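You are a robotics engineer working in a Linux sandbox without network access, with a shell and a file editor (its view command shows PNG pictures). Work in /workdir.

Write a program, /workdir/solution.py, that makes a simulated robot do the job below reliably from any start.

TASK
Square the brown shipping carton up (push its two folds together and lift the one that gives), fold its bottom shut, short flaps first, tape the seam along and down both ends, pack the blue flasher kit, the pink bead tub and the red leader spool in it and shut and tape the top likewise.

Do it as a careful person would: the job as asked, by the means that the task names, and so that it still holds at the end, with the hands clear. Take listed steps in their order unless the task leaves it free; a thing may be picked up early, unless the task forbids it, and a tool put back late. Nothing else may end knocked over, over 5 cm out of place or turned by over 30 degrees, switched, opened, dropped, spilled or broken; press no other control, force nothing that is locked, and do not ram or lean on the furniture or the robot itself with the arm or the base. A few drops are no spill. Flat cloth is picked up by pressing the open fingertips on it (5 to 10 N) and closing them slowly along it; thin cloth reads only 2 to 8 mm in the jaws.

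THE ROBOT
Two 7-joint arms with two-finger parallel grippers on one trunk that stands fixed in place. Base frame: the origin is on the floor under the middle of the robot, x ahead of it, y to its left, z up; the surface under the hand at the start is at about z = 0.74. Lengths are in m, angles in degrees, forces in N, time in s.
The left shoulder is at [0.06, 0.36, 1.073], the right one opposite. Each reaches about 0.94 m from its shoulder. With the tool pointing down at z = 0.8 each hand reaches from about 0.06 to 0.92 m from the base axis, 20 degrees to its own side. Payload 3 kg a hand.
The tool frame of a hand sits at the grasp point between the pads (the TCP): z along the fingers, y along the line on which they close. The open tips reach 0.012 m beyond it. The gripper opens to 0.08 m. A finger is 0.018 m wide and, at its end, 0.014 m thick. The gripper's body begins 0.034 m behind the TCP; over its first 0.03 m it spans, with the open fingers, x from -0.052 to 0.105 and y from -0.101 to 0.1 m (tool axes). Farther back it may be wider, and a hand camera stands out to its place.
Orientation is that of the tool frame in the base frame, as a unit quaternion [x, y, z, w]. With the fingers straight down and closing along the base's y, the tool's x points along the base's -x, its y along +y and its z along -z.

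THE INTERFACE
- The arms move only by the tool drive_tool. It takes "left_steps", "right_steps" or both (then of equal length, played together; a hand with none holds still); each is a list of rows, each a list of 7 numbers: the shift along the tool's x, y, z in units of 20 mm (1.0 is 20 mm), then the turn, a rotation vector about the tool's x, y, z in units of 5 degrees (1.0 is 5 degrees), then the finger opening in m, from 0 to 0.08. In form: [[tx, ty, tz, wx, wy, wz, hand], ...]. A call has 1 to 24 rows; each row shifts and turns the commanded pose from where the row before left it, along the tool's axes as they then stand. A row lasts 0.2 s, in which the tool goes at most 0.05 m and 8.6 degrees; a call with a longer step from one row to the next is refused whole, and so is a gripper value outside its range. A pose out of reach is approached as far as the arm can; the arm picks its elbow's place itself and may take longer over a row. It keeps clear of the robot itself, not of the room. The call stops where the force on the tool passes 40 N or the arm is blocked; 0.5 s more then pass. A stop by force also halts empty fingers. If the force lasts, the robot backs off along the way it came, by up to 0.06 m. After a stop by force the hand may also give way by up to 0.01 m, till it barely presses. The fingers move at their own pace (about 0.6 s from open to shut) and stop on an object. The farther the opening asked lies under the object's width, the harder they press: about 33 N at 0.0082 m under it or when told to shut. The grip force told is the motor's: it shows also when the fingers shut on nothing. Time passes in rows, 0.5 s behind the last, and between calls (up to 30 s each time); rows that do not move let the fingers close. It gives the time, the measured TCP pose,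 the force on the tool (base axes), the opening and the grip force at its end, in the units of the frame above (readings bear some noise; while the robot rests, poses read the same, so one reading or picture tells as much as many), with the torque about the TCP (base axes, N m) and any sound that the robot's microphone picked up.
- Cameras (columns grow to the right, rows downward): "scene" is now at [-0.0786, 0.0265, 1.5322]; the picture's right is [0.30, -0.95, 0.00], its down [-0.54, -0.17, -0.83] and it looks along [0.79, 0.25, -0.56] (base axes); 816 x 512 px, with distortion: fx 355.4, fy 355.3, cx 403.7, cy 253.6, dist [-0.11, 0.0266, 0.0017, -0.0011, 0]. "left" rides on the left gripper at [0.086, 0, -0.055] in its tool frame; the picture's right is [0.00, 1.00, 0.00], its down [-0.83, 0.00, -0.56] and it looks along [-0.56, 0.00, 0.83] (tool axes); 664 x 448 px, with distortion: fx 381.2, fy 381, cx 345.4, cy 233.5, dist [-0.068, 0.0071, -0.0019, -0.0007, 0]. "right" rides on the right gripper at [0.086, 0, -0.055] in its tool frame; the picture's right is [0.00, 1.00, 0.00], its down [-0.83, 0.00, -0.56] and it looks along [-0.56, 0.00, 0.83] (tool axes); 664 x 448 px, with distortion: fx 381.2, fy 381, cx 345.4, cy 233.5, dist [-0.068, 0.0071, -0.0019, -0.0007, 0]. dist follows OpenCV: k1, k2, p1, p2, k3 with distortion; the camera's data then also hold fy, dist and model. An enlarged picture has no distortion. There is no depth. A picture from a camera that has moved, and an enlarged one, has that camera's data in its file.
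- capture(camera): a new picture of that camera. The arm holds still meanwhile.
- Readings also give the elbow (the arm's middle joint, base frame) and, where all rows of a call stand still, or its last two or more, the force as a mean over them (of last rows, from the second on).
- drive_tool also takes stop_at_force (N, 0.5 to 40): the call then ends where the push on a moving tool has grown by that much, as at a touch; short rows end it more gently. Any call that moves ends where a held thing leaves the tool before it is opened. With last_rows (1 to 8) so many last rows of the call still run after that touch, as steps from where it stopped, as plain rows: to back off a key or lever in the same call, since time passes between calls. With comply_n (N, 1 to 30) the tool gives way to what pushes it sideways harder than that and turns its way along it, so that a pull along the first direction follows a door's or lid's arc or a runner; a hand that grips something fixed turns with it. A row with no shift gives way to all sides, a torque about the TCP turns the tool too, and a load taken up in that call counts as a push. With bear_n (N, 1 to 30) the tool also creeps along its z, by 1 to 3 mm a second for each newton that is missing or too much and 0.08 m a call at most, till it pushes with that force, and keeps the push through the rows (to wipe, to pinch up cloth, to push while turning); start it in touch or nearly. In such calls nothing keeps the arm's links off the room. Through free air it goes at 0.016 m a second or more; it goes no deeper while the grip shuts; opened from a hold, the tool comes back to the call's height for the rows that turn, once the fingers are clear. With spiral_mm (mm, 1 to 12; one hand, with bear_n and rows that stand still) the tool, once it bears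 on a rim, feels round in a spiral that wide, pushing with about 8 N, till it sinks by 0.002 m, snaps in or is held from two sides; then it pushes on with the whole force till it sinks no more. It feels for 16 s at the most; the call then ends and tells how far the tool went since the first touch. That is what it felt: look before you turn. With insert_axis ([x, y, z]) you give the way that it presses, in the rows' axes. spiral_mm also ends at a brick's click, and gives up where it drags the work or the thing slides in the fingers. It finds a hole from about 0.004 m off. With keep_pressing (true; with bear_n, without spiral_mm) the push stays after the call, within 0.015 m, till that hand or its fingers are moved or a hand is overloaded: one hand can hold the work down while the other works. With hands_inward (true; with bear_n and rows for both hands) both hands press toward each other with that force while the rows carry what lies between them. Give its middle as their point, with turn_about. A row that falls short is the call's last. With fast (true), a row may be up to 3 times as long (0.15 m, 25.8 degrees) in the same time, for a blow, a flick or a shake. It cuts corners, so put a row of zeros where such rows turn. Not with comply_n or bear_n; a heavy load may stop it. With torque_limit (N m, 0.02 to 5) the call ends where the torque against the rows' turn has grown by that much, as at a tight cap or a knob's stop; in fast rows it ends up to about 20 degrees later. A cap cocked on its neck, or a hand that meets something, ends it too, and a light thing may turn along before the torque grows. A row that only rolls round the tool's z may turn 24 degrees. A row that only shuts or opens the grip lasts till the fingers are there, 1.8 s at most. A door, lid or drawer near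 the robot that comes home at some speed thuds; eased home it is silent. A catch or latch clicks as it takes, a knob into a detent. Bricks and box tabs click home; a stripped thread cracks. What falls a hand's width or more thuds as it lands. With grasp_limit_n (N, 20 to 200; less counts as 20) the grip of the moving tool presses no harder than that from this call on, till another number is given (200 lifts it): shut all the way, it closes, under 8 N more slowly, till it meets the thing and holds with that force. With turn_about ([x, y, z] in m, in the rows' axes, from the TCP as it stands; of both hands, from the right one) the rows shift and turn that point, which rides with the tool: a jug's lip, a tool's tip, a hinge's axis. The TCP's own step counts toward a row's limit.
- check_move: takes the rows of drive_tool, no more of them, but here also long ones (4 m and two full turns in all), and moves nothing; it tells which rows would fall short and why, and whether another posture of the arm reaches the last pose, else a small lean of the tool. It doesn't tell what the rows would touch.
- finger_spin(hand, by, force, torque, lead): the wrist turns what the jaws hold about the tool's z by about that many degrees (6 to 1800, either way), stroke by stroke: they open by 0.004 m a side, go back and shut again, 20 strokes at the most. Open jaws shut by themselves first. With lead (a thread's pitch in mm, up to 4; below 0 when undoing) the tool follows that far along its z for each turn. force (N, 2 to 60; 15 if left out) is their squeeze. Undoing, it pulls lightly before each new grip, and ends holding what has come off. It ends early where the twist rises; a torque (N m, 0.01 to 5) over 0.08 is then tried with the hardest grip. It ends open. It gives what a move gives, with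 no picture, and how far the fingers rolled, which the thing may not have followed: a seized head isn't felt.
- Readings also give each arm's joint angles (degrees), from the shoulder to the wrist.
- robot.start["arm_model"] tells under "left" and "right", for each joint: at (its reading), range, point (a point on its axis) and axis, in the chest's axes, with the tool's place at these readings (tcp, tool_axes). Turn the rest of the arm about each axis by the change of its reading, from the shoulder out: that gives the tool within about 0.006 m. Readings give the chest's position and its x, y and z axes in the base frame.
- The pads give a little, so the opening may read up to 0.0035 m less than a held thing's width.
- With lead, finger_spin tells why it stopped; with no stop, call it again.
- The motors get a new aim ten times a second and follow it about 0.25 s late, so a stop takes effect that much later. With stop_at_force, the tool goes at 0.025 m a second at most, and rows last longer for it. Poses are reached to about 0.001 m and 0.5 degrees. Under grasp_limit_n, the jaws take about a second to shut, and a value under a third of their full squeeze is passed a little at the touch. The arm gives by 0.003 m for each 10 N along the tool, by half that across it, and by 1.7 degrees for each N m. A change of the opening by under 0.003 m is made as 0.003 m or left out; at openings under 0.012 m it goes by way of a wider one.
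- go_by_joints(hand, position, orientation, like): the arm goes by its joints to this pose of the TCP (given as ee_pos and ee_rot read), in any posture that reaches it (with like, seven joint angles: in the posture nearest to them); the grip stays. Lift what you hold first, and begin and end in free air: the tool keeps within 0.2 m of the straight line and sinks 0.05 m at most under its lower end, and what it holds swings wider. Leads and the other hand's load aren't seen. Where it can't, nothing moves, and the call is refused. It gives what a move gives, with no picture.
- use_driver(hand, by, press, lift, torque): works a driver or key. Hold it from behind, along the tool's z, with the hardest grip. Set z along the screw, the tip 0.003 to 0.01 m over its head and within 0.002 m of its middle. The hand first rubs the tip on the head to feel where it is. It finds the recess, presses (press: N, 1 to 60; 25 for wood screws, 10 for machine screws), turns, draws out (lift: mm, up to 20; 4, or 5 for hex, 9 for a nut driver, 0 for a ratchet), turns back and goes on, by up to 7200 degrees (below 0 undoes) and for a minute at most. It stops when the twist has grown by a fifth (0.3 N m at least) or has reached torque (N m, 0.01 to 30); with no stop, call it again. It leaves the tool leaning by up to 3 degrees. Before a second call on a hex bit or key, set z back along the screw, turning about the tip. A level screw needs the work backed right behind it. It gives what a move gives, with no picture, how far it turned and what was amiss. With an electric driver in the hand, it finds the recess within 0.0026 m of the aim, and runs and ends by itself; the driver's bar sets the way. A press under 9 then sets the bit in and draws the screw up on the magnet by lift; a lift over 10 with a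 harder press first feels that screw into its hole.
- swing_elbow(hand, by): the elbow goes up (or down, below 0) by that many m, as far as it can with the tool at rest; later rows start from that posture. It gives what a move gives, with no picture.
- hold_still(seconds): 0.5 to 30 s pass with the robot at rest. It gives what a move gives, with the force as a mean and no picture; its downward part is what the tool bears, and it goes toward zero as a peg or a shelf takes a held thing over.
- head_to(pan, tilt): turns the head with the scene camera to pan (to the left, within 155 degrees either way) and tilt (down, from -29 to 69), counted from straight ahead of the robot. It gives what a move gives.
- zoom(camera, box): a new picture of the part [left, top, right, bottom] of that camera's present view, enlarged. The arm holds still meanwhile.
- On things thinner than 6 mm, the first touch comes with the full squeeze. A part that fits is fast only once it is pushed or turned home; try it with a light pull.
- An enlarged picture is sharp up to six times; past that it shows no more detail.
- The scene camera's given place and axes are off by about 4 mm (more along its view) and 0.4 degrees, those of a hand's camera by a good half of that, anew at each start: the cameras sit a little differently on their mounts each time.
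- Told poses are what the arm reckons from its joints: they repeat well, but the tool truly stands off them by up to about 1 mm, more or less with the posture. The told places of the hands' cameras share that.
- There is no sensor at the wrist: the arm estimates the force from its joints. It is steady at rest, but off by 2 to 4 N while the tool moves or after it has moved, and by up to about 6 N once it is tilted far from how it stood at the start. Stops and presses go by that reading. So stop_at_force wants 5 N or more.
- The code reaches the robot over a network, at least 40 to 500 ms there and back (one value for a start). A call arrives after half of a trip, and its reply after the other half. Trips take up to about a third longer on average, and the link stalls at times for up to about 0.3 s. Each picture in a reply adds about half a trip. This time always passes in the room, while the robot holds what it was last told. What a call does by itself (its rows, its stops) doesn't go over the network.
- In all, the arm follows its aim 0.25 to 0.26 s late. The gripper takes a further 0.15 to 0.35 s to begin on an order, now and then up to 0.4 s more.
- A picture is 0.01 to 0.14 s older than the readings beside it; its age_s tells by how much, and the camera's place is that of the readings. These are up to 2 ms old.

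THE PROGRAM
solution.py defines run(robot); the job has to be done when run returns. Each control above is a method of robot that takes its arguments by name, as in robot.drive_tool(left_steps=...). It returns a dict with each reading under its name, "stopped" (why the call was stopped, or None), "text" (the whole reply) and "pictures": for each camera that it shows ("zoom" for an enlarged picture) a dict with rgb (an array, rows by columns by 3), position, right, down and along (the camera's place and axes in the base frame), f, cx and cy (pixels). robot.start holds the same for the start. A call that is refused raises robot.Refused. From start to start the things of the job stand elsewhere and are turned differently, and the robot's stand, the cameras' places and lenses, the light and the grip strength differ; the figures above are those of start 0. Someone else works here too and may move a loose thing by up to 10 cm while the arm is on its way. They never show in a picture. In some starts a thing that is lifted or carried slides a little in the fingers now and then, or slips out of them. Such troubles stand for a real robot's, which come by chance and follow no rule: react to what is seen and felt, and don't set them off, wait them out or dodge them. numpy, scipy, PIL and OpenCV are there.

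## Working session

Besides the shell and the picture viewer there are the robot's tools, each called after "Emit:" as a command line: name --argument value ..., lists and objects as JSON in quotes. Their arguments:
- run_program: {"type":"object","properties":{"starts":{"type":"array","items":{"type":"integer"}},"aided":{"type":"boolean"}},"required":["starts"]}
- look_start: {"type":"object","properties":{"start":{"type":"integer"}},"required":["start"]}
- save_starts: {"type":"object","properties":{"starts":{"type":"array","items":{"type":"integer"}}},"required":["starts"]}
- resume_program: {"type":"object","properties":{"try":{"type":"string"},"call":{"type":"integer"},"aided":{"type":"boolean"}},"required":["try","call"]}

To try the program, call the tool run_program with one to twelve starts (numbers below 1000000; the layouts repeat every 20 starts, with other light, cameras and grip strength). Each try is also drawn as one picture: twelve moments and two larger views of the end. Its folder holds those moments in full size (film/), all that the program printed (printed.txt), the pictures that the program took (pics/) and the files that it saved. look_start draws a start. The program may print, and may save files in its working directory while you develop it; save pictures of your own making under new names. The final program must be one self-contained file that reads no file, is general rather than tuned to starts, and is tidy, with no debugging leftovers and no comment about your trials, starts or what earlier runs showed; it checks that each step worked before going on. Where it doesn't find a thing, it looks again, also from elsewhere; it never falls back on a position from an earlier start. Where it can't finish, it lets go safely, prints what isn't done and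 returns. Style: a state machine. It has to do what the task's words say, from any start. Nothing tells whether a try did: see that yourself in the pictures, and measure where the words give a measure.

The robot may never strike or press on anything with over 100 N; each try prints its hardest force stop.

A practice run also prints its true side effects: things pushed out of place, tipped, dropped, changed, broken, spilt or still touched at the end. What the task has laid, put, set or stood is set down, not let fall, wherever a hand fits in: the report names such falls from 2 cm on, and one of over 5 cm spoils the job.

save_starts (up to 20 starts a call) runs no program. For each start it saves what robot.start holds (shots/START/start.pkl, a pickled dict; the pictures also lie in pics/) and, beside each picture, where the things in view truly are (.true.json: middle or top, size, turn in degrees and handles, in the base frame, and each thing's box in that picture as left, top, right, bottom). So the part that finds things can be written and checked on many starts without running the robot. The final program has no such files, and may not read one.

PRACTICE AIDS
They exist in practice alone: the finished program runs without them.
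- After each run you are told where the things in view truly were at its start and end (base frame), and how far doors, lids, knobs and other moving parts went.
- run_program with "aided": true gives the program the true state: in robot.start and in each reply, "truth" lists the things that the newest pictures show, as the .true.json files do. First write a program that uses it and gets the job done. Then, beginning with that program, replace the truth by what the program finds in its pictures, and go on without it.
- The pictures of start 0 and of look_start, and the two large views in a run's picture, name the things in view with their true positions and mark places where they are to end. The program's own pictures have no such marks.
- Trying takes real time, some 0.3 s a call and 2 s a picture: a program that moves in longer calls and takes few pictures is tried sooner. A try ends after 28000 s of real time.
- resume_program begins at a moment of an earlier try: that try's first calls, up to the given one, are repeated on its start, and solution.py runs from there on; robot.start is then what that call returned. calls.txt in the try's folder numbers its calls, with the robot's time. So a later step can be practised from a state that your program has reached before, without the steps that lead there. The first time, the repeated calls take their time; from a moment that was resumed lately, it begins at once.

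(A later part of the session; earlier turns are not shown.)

```bash
cd /workdir; ls; wc -l src/*.py; cat mk.sh; cat src/d_job.py
```

```text
dev
lg.sh
mk.sh
pics
runs
shots
solution.py
src
src_gen_backup
start0
  292 src/a_motion.py
  427 src/b_vision.py
  443 src/c_skills.py
  396 src/d_job.py
  127 src/x_dev.py
   10 src/y_exp.py
 1695 total
#!/bin/bash
# mk.sh final | mk.sh dev ['python lines'] [run_dir call]
cd /workdir; cat src/a_motion.py src/b_vision.py src/c_skills.py src/d_job.py > solution.py
if [ "$1" = dev ]; then cat src/x_dev.py >> solution.py; echo "$2" >> solution.py
  if [ -n "$3" ]; then echo "RESUME = '$(grep "^$4 " runs/$3/states.txt | tail -1 | cut -d' ' -f3)'" >> solution.py; fi
fi
python3 -c "
import ast;ast.parse(open('solution.py').read())"; python3 -m pyflakes solution.py 2>/dev/null | head
# ---------------------------------------------------------------- the job

class Bench:
    """Where each part of the job is done. It follows from the table's corner and from how far right the things to pack lie."""

    def __init__(self, front, right, things):
        y = np.clip(things - 0.28, -0.25, -0.11)
        work_y = max(y, np.interp(front, [0.295, 0.395], [-0.22, -0.16]))
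        self.flat = Place(spot(max(front + 0.15, 0.46), y), Y)
        self.work = Place(spot(max(front + 0.12, 0.45), work_y), Y)
        self.laid = Place(spot(max(front + 0.229, 0.579), work_y), Y)
        self.taping = Place(spot(np.interp(front, [0.245, 0.395], [0.42, 0.525]), np.interp(front, [0.345, 0.395], [-0.205, -0.18])),
                            heading(np.interp(front, [0.245, 0.395], [45, 28])))
        self.gun = Place(spot(max(front + 0.15, 0.4), max(min(y - 0.45, -0.61), right + 0.05)), heading(-20))
        self.lane = max(front + 0.16, 0.425)  # the x at which the gun passes between the robot and the things at the back
        self.spare = Place(spot(self.lane, max(-0.56, right + 0.14)), heading(-20))  # where a fallen gun is laid right


class Job:
    """A state machine. Each state looks whether its aim is reached; if so it names the next state, if not it acts and comes again."""

    MOST_VISITS = 9
    MOST_STRIPS = 3
    SLOTS = dict(zip(ITEMS, (-0.002, -0.03, 0.03)))  # across the carton; the round things go on top of the kit

    def __init__(self, robot):
        self.arms = Arms(robot)
        self.eyes = Eyes(self.arms)
        self.earlier = [View(camera, picture) for camera, picture in robot.start["pictures"].items()]
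        self.undone = ["square the carton up", "fold the bottom shut", "tape the bottom", *(f"pack the {name}" for name in ITEMS),
                       "fold the top shut", "tape the top", "put the tape gun back"]
        self.up = "bottom"         # the carton's side that is being shut
        self.strips = 0            # of tape on that side
        self.bench = self.gun = self.gun_home = None
        self.last_carton = None    # as it was last seen
        self.blocked = []          # the hand's axes in grasps that came down on something
        self.put_down = {}         # for each hand, how it gets rid of what it holds
        self.visits = Counter()
        self.retries = 0           # earlier visits to the present state

    def run(self):
        state = self.survey
        while state:
            key = state.__name__, self.up, sum(step.startswith("pack") for step in self.undone)
            self.retries = self.visits[key]
            self.visits[key] += 1
            try:
                if self.retries >= self.MOST_VISITS:
                    raise Stuck(f"{state.__name__} keeps failing")
                state = state()
            except Trouble as trouble:
                print(f"{state.__name__}: {trouble}")
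                self.let_go()
            except Stuck as reason:
                print(f"Giving up: {reason}")
                self.let_go()
                state = self.return_gun if self.gun_home and state != self.return_gun else None
        print("Not done: " + "; ".join(self.undone) if self.undone else "The carton is packed and taped.")

    # ------------------------------------------------------------ shared by the states

    def done(self, step):
        self.undone = [s for s in self.undone if s != step]

    def let_go(self):
        """Get the hands clear, an empty one first; a hand that holds something sets it down."""
        arms = self.arms
        for hand in filter(arms.holds, HANDS):
            with suppress(Trouble):
                arms.grip(hand, 0.0)  # fingers that have lost their thing now shut all the way
                arms.wait(0.7)
        loaded = [hand for hand in HANDS if arms.holds(hand)]
        self.withdraw([hand for hand in HANDS if hand not in loaded])
        for hand in loaded:
            with suppress(Trouble):
                self.eyes.stand_back(next(h for h in HANDS if h != hand))
                self.put_down[hand]()
            with suppress(Trouble):
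                if arms.holds(hand):
                    arms.move(hand, arms.shifted(hand, (TABLE + 0.02 - arms.aim[hand][0][2]) * Z), step=0.005, stop_at_force=8)
            self.withdraw([hand])

    def withdraw(self, hands):
        """Open the fingers a little if they are on something, and draw the hands back along them and up."""
        arms = self.arms
        for hand in hands:
            with suppress(Trouble):
                if arms.opening[hand] == 0 and arms.width(hand) > 0.0008:
                    arms.grip(hand, min(0.08, arms.width(hand) + 0.02))
                arms.move(hand, arms.shifted(hand, -0.03 * arms.aim[hand][1][:, 2]), step=0.015)
        arms.rise(hands)

    def carton(self, *stances):
        self.last_carton = self.eyes.find("carton", [CARTON[stance] for stance in stances or [self.up]])
        return self.last_carton

    def free(self, hand, pose):
        """Whether the hand can come down to a pose without touching the carton, and not in a way that was blocked before."""
        return (not comes_down_on(pose, self.last_carton.board) and not any(np.allclose(pose[1], R, atol=0.3) for R in self.blocked)
                and self.arms.reaches(hand, [raised(pose, 0.22), pose]))

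    @contextmanager
    def trying(self, pose):
        """Remember a grasp that is blocked, so that the next try takes another."""
        try:
            yield
        except Blocked:
            self.blocked.append(pose[1])
            raise
        self.blocked.clear()

    def draw_clear(self, hand, name, at, force):
        """Draw a thing away from the carton by a point of it, with the hand in whatever way fits beside the carton."""
        away = at - self.last_carton.place.at
        away = unit([max(away[0], 0), away[1], 0])
        for turn, lean in itertools.product((0, 30, -30, 60, -60, 90, -90), (30, 50)):
            toward = rot(Z, turn) @ -away
            R = tool(leaning(toward, lean), toward)
            if self.free(hand, pose := (tip_on(R, at, Z) if force else at, R)):
                with self.trying(pose):
                    return draw_away(self.arms, hand, pose, 0.08 * away, force)
        raise Stuck(f"the {name} lies where the hand does not get at it")

    def confirm(self, hand, seen, high, low):
        """Look at a thing from just above it, for someone may have moved it meanwhile; tells where it is."""
        self.arms.move(hand, high)
        descend(self.arms, hand, low)
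        now = sight(seen.model, [self.eyes.capture(hand, 3)], seen.pose)
        if now.fit < 0.55 or np.linalg.norm(now.place.at - seen.place.at) > 0.025:
            raise Trouble("the thing is no longer where it was")
        return now.place

    def find_gun(self):
        with suppress(Trouble):
            self.arms.go(right=over_gun(Place(self.gun(-0.03), self.gun.u), 0.24))
        views = [self.eyes.capture("right", 2)]
        if (seen := sight(GUN, views, [*self.gun.at[:2], azimuth(self.gun.u)])).fit < 0.7:
            seen = search([GUN, FLIPPED_GUN], views) or self.eyes.find("tape gun", [GUN, FLIPPED_GUN])
        self.gun = seen.place
        return seen

    def gun_lies(self, seen, place, distance, angle):
        """Whether the gun lies about there, right side up and clear of the carton."""
        return seen.model is GUN and seen.place.near(place, distance, angle) and not comes_down_on(gun_grasp(seen.place), self.last_carton.board)

    def pick_gun(self, seen, lift):
        self.gun = self.confirm("right", seen, over_gun(seen.place, 0.18), over_gun(seen.place, 0.085))
        self.gun_home = self.gun_home or self.gun
        self.put_down["right"] = partial(lay_gun, self.arms, self.gun, lift, self.gun)
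        take_gun(self.arms, self.gun, lift)

    def move_gun(self, seen, end):
        """Carry the gun just over the table, along its front edge; one that has fallen elsewhere is laid right first."""
        if not any(self.gun_lies(seen, place, 0.12, 35) for place in (self.gun_home or seen.place, self.bench.spare, self.bench.gun)):
            return self.right_gun(seen)
        self.pick_gun(seen, 0.015)
        via = Place(spot(self.bench.lane, np.clip(self.gun_home.at[1] - 0.015, *sorted((self.gun.at[1], end.at[1])))), heading(-10))
        lay_gun(self.arms, end, 0.015, via)
        self.gun = end

    def right_gun(self, seen):
        """Take the gun by its handle's end, so that it hangs and can be laid down on either side."""
        flipped = seen.model is FLIPPED_GUN
        for way in sorted((1, -1), key=lambda way: way * seen.place.u[0]):
            if self.free("right", pose := end_grasp(seen.place, flipped, way)):
                break
        else:
            roll = np.vstack(seen.model.bodies(seen.pose)[:1]).mean(0) * [1, 1, 0]
            return self.draw_clear("right", "tape gun", roll + (TABLE + 0.058) * Z, 12)
        with self.trying(pose):
            gun = self.confirm("right", seen, (seen.place(z=0.28), pose[1]), (seen.place(z=0.22), pose[1]))
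            descend(self.arms, "right", raised(end_grasp(gun, flipped, way), 0.06))
            clear = gun(GUN_ROLLER[0])[1] < self.last_carton.place.at[1] - 0.12
            self.put_down["right"] = partial(lay_hanging_gun, self.arms, self.bench.spare, -way if flipped else way, 0.1 if clear else 0.26)
            hang_gun(self.arms, gun, flipped, way)
        self.put_down["right"]()
        self.gun = self.bench.spare

    def look_inside(self, name, box, *across):
        """Look for a thing in the open carton, from one or more places across it."""
        views = []
        for w in across:
            self.arms.go(left=item_grasp(ITEMS[name][0], box(0, w), box.w * np.sign(self.SLOTS[name]), CARRY_HEIGHT + 0.03))
            views.append(self.eyes.capture("left", 2))
        return search_inside(ITEMS[name], views, box)

    def to_pack(self):
        return next((name for name in ITEMS if f"pack the {name}" in self.undone), None)

    # ------------------------------------------------------------ states

    def survey(self):
        self.eyes.mounts = dict.fromkeys(CAMERAS, np.zeros(6))
        self.eyes.calibrate(self.carton("lying"), self.earlier)
        corner = table_corner(self.eyes.views + self.earlier)
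        things = [self.eyes.find(name, models) for name, models in ITEMS.items()]
        self.gun = self.eyes.find("tape gun", [GUN]).place
        self.bench = Bench(*corner, min(np.vstack(seen.model.bodies(seen.pose))[:, 1].min() for seen in things))
        self.eyes.middle = self.bench.work.at
        return self.make_room

    def make_room(self):
        seen = self.find_gun()
        if self.gun_lies(seen, self.bench.gun, 0.03, 15):
            return self.draw_out
        self.move_gun(seen, self.bench.gun)
        return self.make_room

    def draw_out(self):
        flat = self.carton("lying").place
        if flat.near(self.bench.flat, 0.025, 8 if self.retries < 4 else 12):
            return self.open_up
        drag(self.arms, flat, self.bench.flat)
        return self.draw_out

    def open_up(self):
        seen = self.carton("lying")
        if seen.skew > 55:
            return self.square
        if seen.skew < 10 and not seen.place.near(self.bench.flat, 0.04, 12):
            return self.draw_out
        open_carton(self.arms, seen.place, seen.skew, (0, 0.0012, -0.0008)[self.retries % 3])
        return self.open_up

    def square(self):
        seen = self.carton("lying")
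        if abs(seen.skew - 90) < (2.5 if self.retries < 4 else 5):
            return self.stand_up
        if seen.skew <= 55:
            return self.open_up
        square_up(self.arms, seen.place, seen.skew, min(134, 124 + 2 * (90 - seen.skew)) if seen.skew < 90 else 76)
        return self.square

    def stand_up(self):
        seen = self.carton("lying", "bottom")
        if seen.model.stance == "bottom":
            self.done("square the carton up")
            return self.fold_short
        if abs(seen.skew - 90) > 5:
            return self.square
        tube, work = seen.place, self.bench.work
        tip_over(self.arms, tube(-0.135 * cos(seen.skew) / sin(seen.skew), -0.035, 0.135), tube.shifted(WALL / 2 + FLAP - 0.001),
                 work.shifted(-OUT_W), 90, 10)
        return self.stand_up

    def fold_short(self):
        seen = self.carton()
        fold_short_flaps(self.arms, seen.place, HINGE[self.up], seen.short_flaps)
        if min(self.carton().short_flaps) < 20:
            raise Trouble("a short flap did not stay folded")
        return self.fold_long

    def fold_long(self):
        seen = self.carton()
        if min(seen.long_flaps) > 38:
            self.done(f"fold the {self.up} shut")
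            return self.turn_for_tape
        if min(seen.long_flaps) < -30:
            raise_long_flaps(self.arms, seen.place, HINGE[self.up])
        else:
            fold_long_flaps(self.arms, seen.place, HINGE[self.up], seen.long_flaps)
        return self.fold_long

    def turn_for_tape(self):
        box = self.carton().place
        if box.near(self.bench.taping, 0.025, 7):
            return self.tape
        slide(self.arms, box, self.bench.taping, HINGE[self.up])
        return self.turn_for_tape

    def tape(self):
        box = self.carton().place
        if not box.near(self.bench.taping, 0.03, 9):
            return self.turn_for_tape
        seen = self.find_gun()
        if not self.gun_lies(seen, self.bench.gun, 0.08, 30):
            self.move_gun(seen, self.bench.gun)
            return self.tape
        self.pick_gun(seen, 0.24)
        self.put_down["right"] = partial(lay_gun, self.arms, self.gun, HINGE[self.up] + 0.225, self.gun)
        tape_seam(self.arms, box, HINGE[self.up], 5 * self.strips)
        self.strips += 1
        return self.lay_gun_aside

    def lay_gun_aside(self):
        if self.arms.holds("right"):
            self.gun = self.bench.gun
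            lay_gun(self.arms, self.gun, 0.24, self.gun)
        elif not self.gun_lies(seen := self.find_gun(), self.bench.gun, 0.04, 20):
            self.move_gun(seen, self.bench.gun)
        else:
            return self.turn_back
        return self.lay_gun_aside

    def turn_back(self):
        box, end = self.carton().place, self.bench.work
        if self.up == "top":
            end = Place(spot(end.at[0], max(end.at[1], self.gun_home.at[1] + 0.27)), Y)
        if box.near(end, 0.025, 7):
            return self.check_tape
        slide(self.arms, box, end, HINGE[self.up])
        return self.turn_back

    def check_tape(self):
        box = self.carton().place
        if max(tape_gaps(self.eyes.views, box, HINGE[self.up])) > 0.007:
            if self.strips >= self.MOST_STRIPS:
                raise Stuck("the tape does not stick all along")
            print(f"check_tape: the tape on the {self.up} has a gap")
            return self.turn_for_tape
        self.done(f"tape the {self.up}")
        self.strips = 0
        return self.lay_down if self.up == "bottom" else self.return_gun

    def lay_down(self):
        seen = self.carton("bottom", "side")
        if seen.model.stance == "side":
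            return self.set_upright
        tip_over(self.arms, seen.place(0, 0.055, 0.16), seen.place.shifted(-OUT_W), self.bench.laid, -90, -78)
        return self.lay_down

    def set_upright(self):
        seen = self.carton("side", "top")
        if seen.model.stance == "top":
            self.up = "top"
            return self.spread
        tip_over(self.arms, seen.place(0, 0.033, 0.135), seen.place.shifted(-WALL / 2 - BOARD / 2), self.bench.work.shifted(OUT_W), -90, -70)
        return self.set_upright

    def spread(self):
        seen = self.carton()
        if max(seen.long_flaps) < -35:
            return self.pack
        spread_long_flaps(self.arms, seen.place, HINGE["top"])
        return self.spread

    def pack(self):
        if not (name := self.to_pack()):
            return self.fold_short
        arms, box, slot = self.arms, self.carton().place, self.SLOTS[name]
        if not (seen := search(ITEMS[name], self.eyes.views)):
            if self.look_inside(name, box, slot):
                return self.pack_again
            seen = self.eyes.find(name, ITEMS[name])
        model, at = seen.model, seen.place.at
        arms.go(left=(at - 0.05 * X + 0.25 * Z, DOWN))
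        for toward in grasp_directions(seen, [*self.eyes.views, self.eyes.capture("left")]):
            if self.free("left", pose := item_grasp(model, at, toward)):
                break
        else:
            self.draw_clear("left", name, *((at + 0.023 * Z, 0) if model.round else (at + model.height * Z, 7)))
            return self.pack
        with self.trying(pose):
            place = self.confirm("left", seen, (*raised(pose, 0.2), 0.08), raised(pose, 0.045))
            if model.stance != "upright":
                toward = place.u * np.sign(place.u @ toward)
            self.put_down["left"] = partial(lower_item, arms, model, place.at, toward)
            grasp(arms, "left", item_grasp(model, place.at, toward), ITEM_WIDTHS, 20)
        lower_item(arms, model, box(0, slot, 0.004), box.w * np.sign(slot))
        if self.look_inside(name, box, slot):
            self.done(f"pack the {name}")
        return self.pack

    def pack_again(self):
        """The thing has fallen into the carton: take it up and set it in its place, if the hand fits around it."""
        name, box = self.to_pack(), self.carton().place
        slot = self.SLOTS[name]
        if not (found := self.look_inside(name, box, slot - 0.04, slot + 0.04)):
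            return self.pack
        model, foot = found
        u, w = (foot - box.at) @ box.u, (foot - box.at) @ box.w
        if abs(u) > 0.022 or self.retries >= 3:
            print(f"pack: the {name} fell into the carton, and the hand does not fit around it there")
        else:
            toward = box.w * np.sign(w if abs(w) > 0.012 else slot)
            pose = item_grasp(model, box(np.clip(u, -0.005, 0.005), w, foot[2] - TABLE), toward)
            self.put_down["left"] = partial(lower_item, self.arms, model, box(0, slot, 0.004), toward, 0.055)
            self.arms.go(left=(*raised(pose, 0.2), 0.08))
            descend(self.arms, "left", raised(pose, 0.04))
            grasp(self.arms, "left", pose, ITEM_WIDTHS, 20)
            self.put_down["left"]()
        self.done(f"pack the {name}")
        return self.pack

    def return_gun(self):
        seen = self.find_gun()
        if not self.gun_lies(seen, self.gun_home, 0.02, 10):
            self.move_gun(seen, self.gun_home)
            return self.return_gun
        self.done("put the tape gun back")
        self.arms.rise()
        return None


def run(robot):
    Job(robot).run()
```

```bash
cd /workdir; cat src/a_motion.py
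```

```text
"""Erect a shipping carton, tape its bottom, pack three things in it and tape its top."""
import copy
import itertools
import math
import re
from collections import Counter
from contextlib import contextmanager, suppress
from dataclasses import dataclass, replace
from functools import partial

import cv2
import numpy as np
from scipy.spatial.transform import Rotation as Rot

X, Y, Z = np.eye(3)
HANDS = ("left", "right")
SIDE = {"left": 1, "right": -1}
SHOULDER = {"left": np.array([0.06, 0.36, 0.0]), "right": np.array([0.06, -0.36, 0.0])}
DOWN = np.diag([-1.0, 1.0, -1.0])
TABLE = 0.74
CLEAR = TABLE + 0.32  # a hand at this height is over everything on the table

# The open hand as boxes in its own axes, from corner to corner: fingers, palm, body, plug, camera, bracket, wrist.
HAND = np.array([[(-0.01, -0.06, -0.034), (0.01, 0.06, 0.012)], [(-0.02, -0.102, -0.06), (0.02, 0.102, -0.034)],
                 [(-0.032, -0.102, -0.11), (0.032, 0.102, -0.06)], [(-0.053, -0.02, -0.082), (-0.03, 0.02, -0.046)],
                 [(0.075, -0.021, -0.085), (0.111, 0.021, -0.051)], [(0.03, -0.015, -0.11), (0.09, 0.015, -0.085)],
                 [(-0.05, -0.05, -0.3), (0.05, 0.05, -0.11)]])

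# The carton: half sizes to the middle of the board, and to its outside.
HALF_L, HALF_W, BOARD = 0.1117, 0.0767, 0.0035
INNER_L, INNER_W = 0.11, 0.075
OUT_L, OUT_W = HALF_L + BOARD / 2, HALF_W + BOARD / 2
WALL, FLAP = 0.103, 0.075
HINGE = {"bottom": 0.1775, "top": 0.1048}  # height of the upper long flaps' creases, by the side that is up
SLOT = 0.003                               # a flap is this much narrower than its wall at each end
SHORT_DROP = 0.004                         # the short flaps' creases lie this much lower

# The tape gun, in its own frame (x to the nose, z along the roller).
GUN_HEIGHT = 0.029
GUN_GRIP = np.array([-0.04, -0.0175, 0.0])
GUN_ROLLER = np.array([0.1415, -0.0505, 0.0])
GUN_ROLL = np.array([0.036, 0.01, 0.0])
GUN_END = np.array([-0.129, -0.0165, 0.0])  # held here, the gun can swing under the palm
GUN_SWING = 0.284                           # from there to the nose
ROLLER_RADIUS = 0.012
TAPE_DOWN = 0.06                           # how far the tape goes down each end


class Trouble(Exception):
    """A step did not go as planned; it can be tried again."""


class Blocked(Trouble):
    """A hand came down on something."""


class Stuck(Exception):
    """The job cannot be finished."""


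# ---------------------------------------------------------------- geometry

def sin(deg):
    return math.sin(math.radians(deg))


def cos(deg):
    return math.cos(math.radians(deg))


def unit(v):
    return np.asarray(v, float) / np.linalg.norm(v)


def rot(axis, deg):
    return Rot.from_rotvec(unit(axis) * deg, degrees=True).as_matrix()


def heading(deg):
    return np.array([cos(deg), sin(deg), 0.0])


def azimuth(v):
    return math.degrees(math.atan2(v[1], v[0]))


def wrap(deg, period=360):
    return (deg + period / 2) % period - period / 2


def spot(x, y):
    return np.array([x, y, TABLE])


def tool(z, x):
    """Tool axes with the fingers along z and the camera as nearly toward x as can be."""
    z = unit(z)
    y = unit(np.cross(z, x))
    return np.column_stack([np.cross(y, z), y, z])


def leaning(toward, deg):
    """Straight down, tipped by deg toward a level direction."""
    return -Z * cos(deg) + toward * sin(deg)


def tip_on(R, point, normal, opening=0.0):
    """TCP at which the fingertips just touch a plane, their middle over the given point of it."""
    reach = 0.009 * abs(R[:, 0] @ normal) + (opening / 2 + 0.014) * abs(R[:, 1] @ normal)
    return point + normal * reach - 0.012 * R[:, 2]


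def comes_down_on(pose, points):
    """Whether the open hand, lowered straight to a pose, would touch any of the points."""
    p, R = pose[:2]
    local = ((points - p - np.arange(0, 0.25, 0.02)[:, None, None] * Z) @ R).reshape(-1, 1, 3)
    return ((HAND[:, 0] - 0.006 < local) & (local < HAND[:, 1] + 0.006)).all(-1).any()


def lean_and_roll(hand, p, R):
    """A tool pose as lean from the vertical and roll, the roll within the wrist's range."""
    axis = np.cross(-Z, R[:, 2])
    size = np.linalg.norm(axis)
    lean = axis * (math.degrees(math.atan2(size, -R[2, 2])) / size if size > 1e-9 else 0)
    roll = azimuth(Rot.from_rotvec(-lean, degrees=True).as_matrix() @ R @ -X)
    middle = azimuth(p - 0.2 * R[:, 2] - SHOULDER[hand]) - 45 * SIDE[hand]
    return np.array([lean[0], lean[1], middle + wrap(roll - middle)])


def from_lean_and_roll(a):
    return Rot.from_rotvec([a[0], a[1], 0], degrees=True).as_matrix() @ rot(Z, a[2]) @ DOWN


@dataclass
class Place:
    """Where a thing is: a point on the table and a level direction u; w is square to u, away from the robot."""
    at: np.ndarray
    u: np.ndarray

    @property
    def w(self):
        return np.cross(self.u, Z)

    def __call__(self, u=0.0, w=0.0, z=0.0):
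        return self.at + u * self.u + w * self.w + z * Z

    def shifted(self, w):
        return Place(self(0, w), self.u)

    def near(self, other, distance, angle):
        return np.linalg.norm(self.at - other.at) < distance and self.u @ other.u > cos(angle)

    def toward(self, end, share):
        """That share of the way to another place."""
        return Place(self.at + (end.at - self.at) * share, rot(Z, wrap(azimuth(end.u) - azimuth(self.u)) * share) @ self.u)


# ---------------------------------------------------------------- arms

class Arms:
    """Moves the hands through waypoints (position, axes[, opening]) and keeps the latest readings."""

    def __init__(self, robot):
        self.robot = robot
        self.reading = robot.start
        self.sounds = []
        self.opening = dict.fromkeys(HANDS, 0.08)
        self.aim = {h: self.pose(h) for h in HANDS}

    def call(self, name, **arguments):
        try:
            reply = getattr(self.robot, name)(**arguments)
        except self.robot.Refused as refusal:
            raise Trouble(f"{name} was refused: {refusal}") from None
        if "left_ee_pos" in reply:
            self.reading = reply
        for line in reply["text"].split("\n"):
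            if line.startswith("heard:"):
                self.sounds += [s.strip() for s in line[6:].split(",")]
        return reply

    def pose(self, hand):
        return np.array(self.reading[hand + "_ee_pos"], float), Rot.from_quat(self.reading[hand + "_ee_rot"]).as_matrix()

    def force(self, hand):
        return np.array(self.reading[hand + "_force"], float)

    def width(self, hand):
        return float(self.reading[hand + "_gripper_width"])

    def holds(self, hand):
        return self.opening[hand] == 0 and self.width(hand) > 0.012

    def wait(self, seconds):
        self.call("hold_still", seconds=seconds)

    def plan(self, paths, step, turn):
        """The hands' poses row by row; they pass their k-th waypoints together."""
        poses = {h: [(*self.aim[h], self.opening[h])] for h in paths}
        for k in range(max(map(len, paths.values()))):
            legs, count = {}, 1
            for h, path in paths.items():
                p0, R0, opening = poses[h][-1]
                p1, R1, opening = (*path[min(k, len(path) - 1)], opening)[:3]
                a0, a1 = lean_and_roll(h, p0, R0), lean_and_roll(h, p1, R1)
                way = Rot.from_matrix([from_lean_and_roll(a) for a in np.linspace(a0, a1, 9)])
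                sweep = 8 * math.degrees((way[:-1].inv() * way[1:]).magnitude().max())
                count = max(count, math.ceil(np.linalg.norm(p1 - p0) / step), math.ceil(sweep / turn))
                legs[h] = np.r_[p0, a0], np.r_[p1, a1], opening
            for h, (start, end, opening) in legs.items():
                poses[h] += [(v[:3], from_lean_and_roll(v[3:]), opening) for v in np.linspace(start, end, count + 1)[1:]]
        return {h: p[1:] for h, p in poses.items()}

    def rows(self, hand, poses):
        return [np.r_[R.T @ (q - p) / 0.02, Rot.from_matrix(R.T @ S).as_rotvec(degrees=True) / 5, opening].tolist()
                for (p, R, *_), (q, S, opening) in zip([self.aim[hand], *poses], poses)]

    def reaches(self, hand, path):
        rows = self.rows(hand, self.plan({hand: path}, 0.15, 30)[hand])
        return "fall short" not in self.call("check_move", **{hand + "_steps": rows[:24]})["text"]

    def go(self, left=None, right=None, step=0.04, turn=7.0, **options):
        """Drive along the paths. Tells whether a touch that was asked for ended it; any other stop is trouble."""
        paths = {h: p if isinstance(p, list) else [p] for h, p in zip(HANDS, (left, right)) if p is not None}
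        poses = self.plan(paths, step, turn)
        while any(poses.values()):
            reply = self.call("drive_tool", **{h + "_steps": self.rows(h, p[:24]) for h, p in poses.items()}, **options)
            short = dict(re.findall(r"(left|right) hand out of reach.*?row (\d+)", reply["text"]))
            count = min(map(int, short.values()), default=24)
            for h, p in poses.items():
                *self.aim[h], self.opening[h] = p[:count][-1]
                del p[:count]
            if reply["stopped"]:
                self.aim = {h: self.pose(h) for h in HANDS}
                if "as was asked" in reply["stopped"]:
                    return True
                raise Trouble(reply["stopped"])
            wanted = {h: self.aim[h] for h in short}
            self.aim.update({h: self.pose(h) for h in short})
            for h, (p, R) in wanted.items():
                if np.linalg.norm(p - self.aim[h][0]) > 0.008 or Rot.from_matrix(R.T @ self.aim[h][1]).magnitude() > 0.025:
                    raise Trouble(f"the {h} hand does not reach")
        return False

    def move(self, hand, path, **options):
        return self.go(**{hand: path}, **options)

    def both(self, pose, values, **options):
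        """Both hands along pose(side, value), side being 1 for the left hand and -1 for the right."""
        return self.go(**{h: [pose(SIDE[h], v) for v in values] for h in HANDS}, **options)

    def shifted(self, hand, by):
        return self.aim[hand][0] + by, self.aim[hand][1]

    def grip(self, hand, opening, **options):
        self.move(hand, (*self.aim[hand], opening), **options)

    def rise(self, hands=HANDS):
        """Lift the open hands over everything on the table, with the arms neither stretched out nor folded up."""
        def lifted(hand):
            p, R = self.aim[hand]
            wrist = (p - 0.2 * R[:, 2] - SHOULDER[hand]) * [1, 1, 0]
            return p + max(0, CLEAR - p[2]) * Z + np.clip(np.linalg.norm(wrist), 0.33, 0.7) * unit(wrist) - wrist, R, 0.08

        if any(self.aim[h][0][2] < CLEAR - 0.005 or self.opening[h] < 0.08 for h in hands):
            with suppress(Trouble):
                self.go(**{h: lifted(h) for h in hands})

    def raise_elbow(self, hand):
        """Swing the elbow as high as it goes, with the hand at rest."""
        for _ in range(10):
            before = self.reading[hand + "_elbow"]
            if reason := self.call("swing_elbow", hand=hand, by=0.2)["stopped"]:
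                self.aim = {h: self.pose(h) for h in HANDS}
                raise Trouble(reason)
            if math.dist(before, self.reading[hand + "_elbow"]) < 0.004:
                break

    def go_by_joints(self, hand, p, R, like=None):
        """Go to a pose in free air and arrive with joint angles like those given, or else with the elbow up."""
        if np.allclose(np.c_[p, R], np.column_stack(self.pose(hand)), atol=0.02):
            return
        bearing = -SIDE[hand] * azimuth(p - SHOULDER[hand])
        like = like or [bearing, -15, 0, 125, 0, 70, bearing + SIDE[hand] * lean_and_roll(hand, p, R)[2]]
        reply = self.call("go_by_joints", hand=hand, position=p.tolist(), orientation=Rot.from_matrix(R).as_quat().tolist(),
                          like=[float(v) for v in like])
        self.aim[hand] = self.pose(hand)
        if reply["stopped"]:
            self.aim = {h: self.pose(h) for h in HANDS}
            raise Trouble(reply["stopped"])
```

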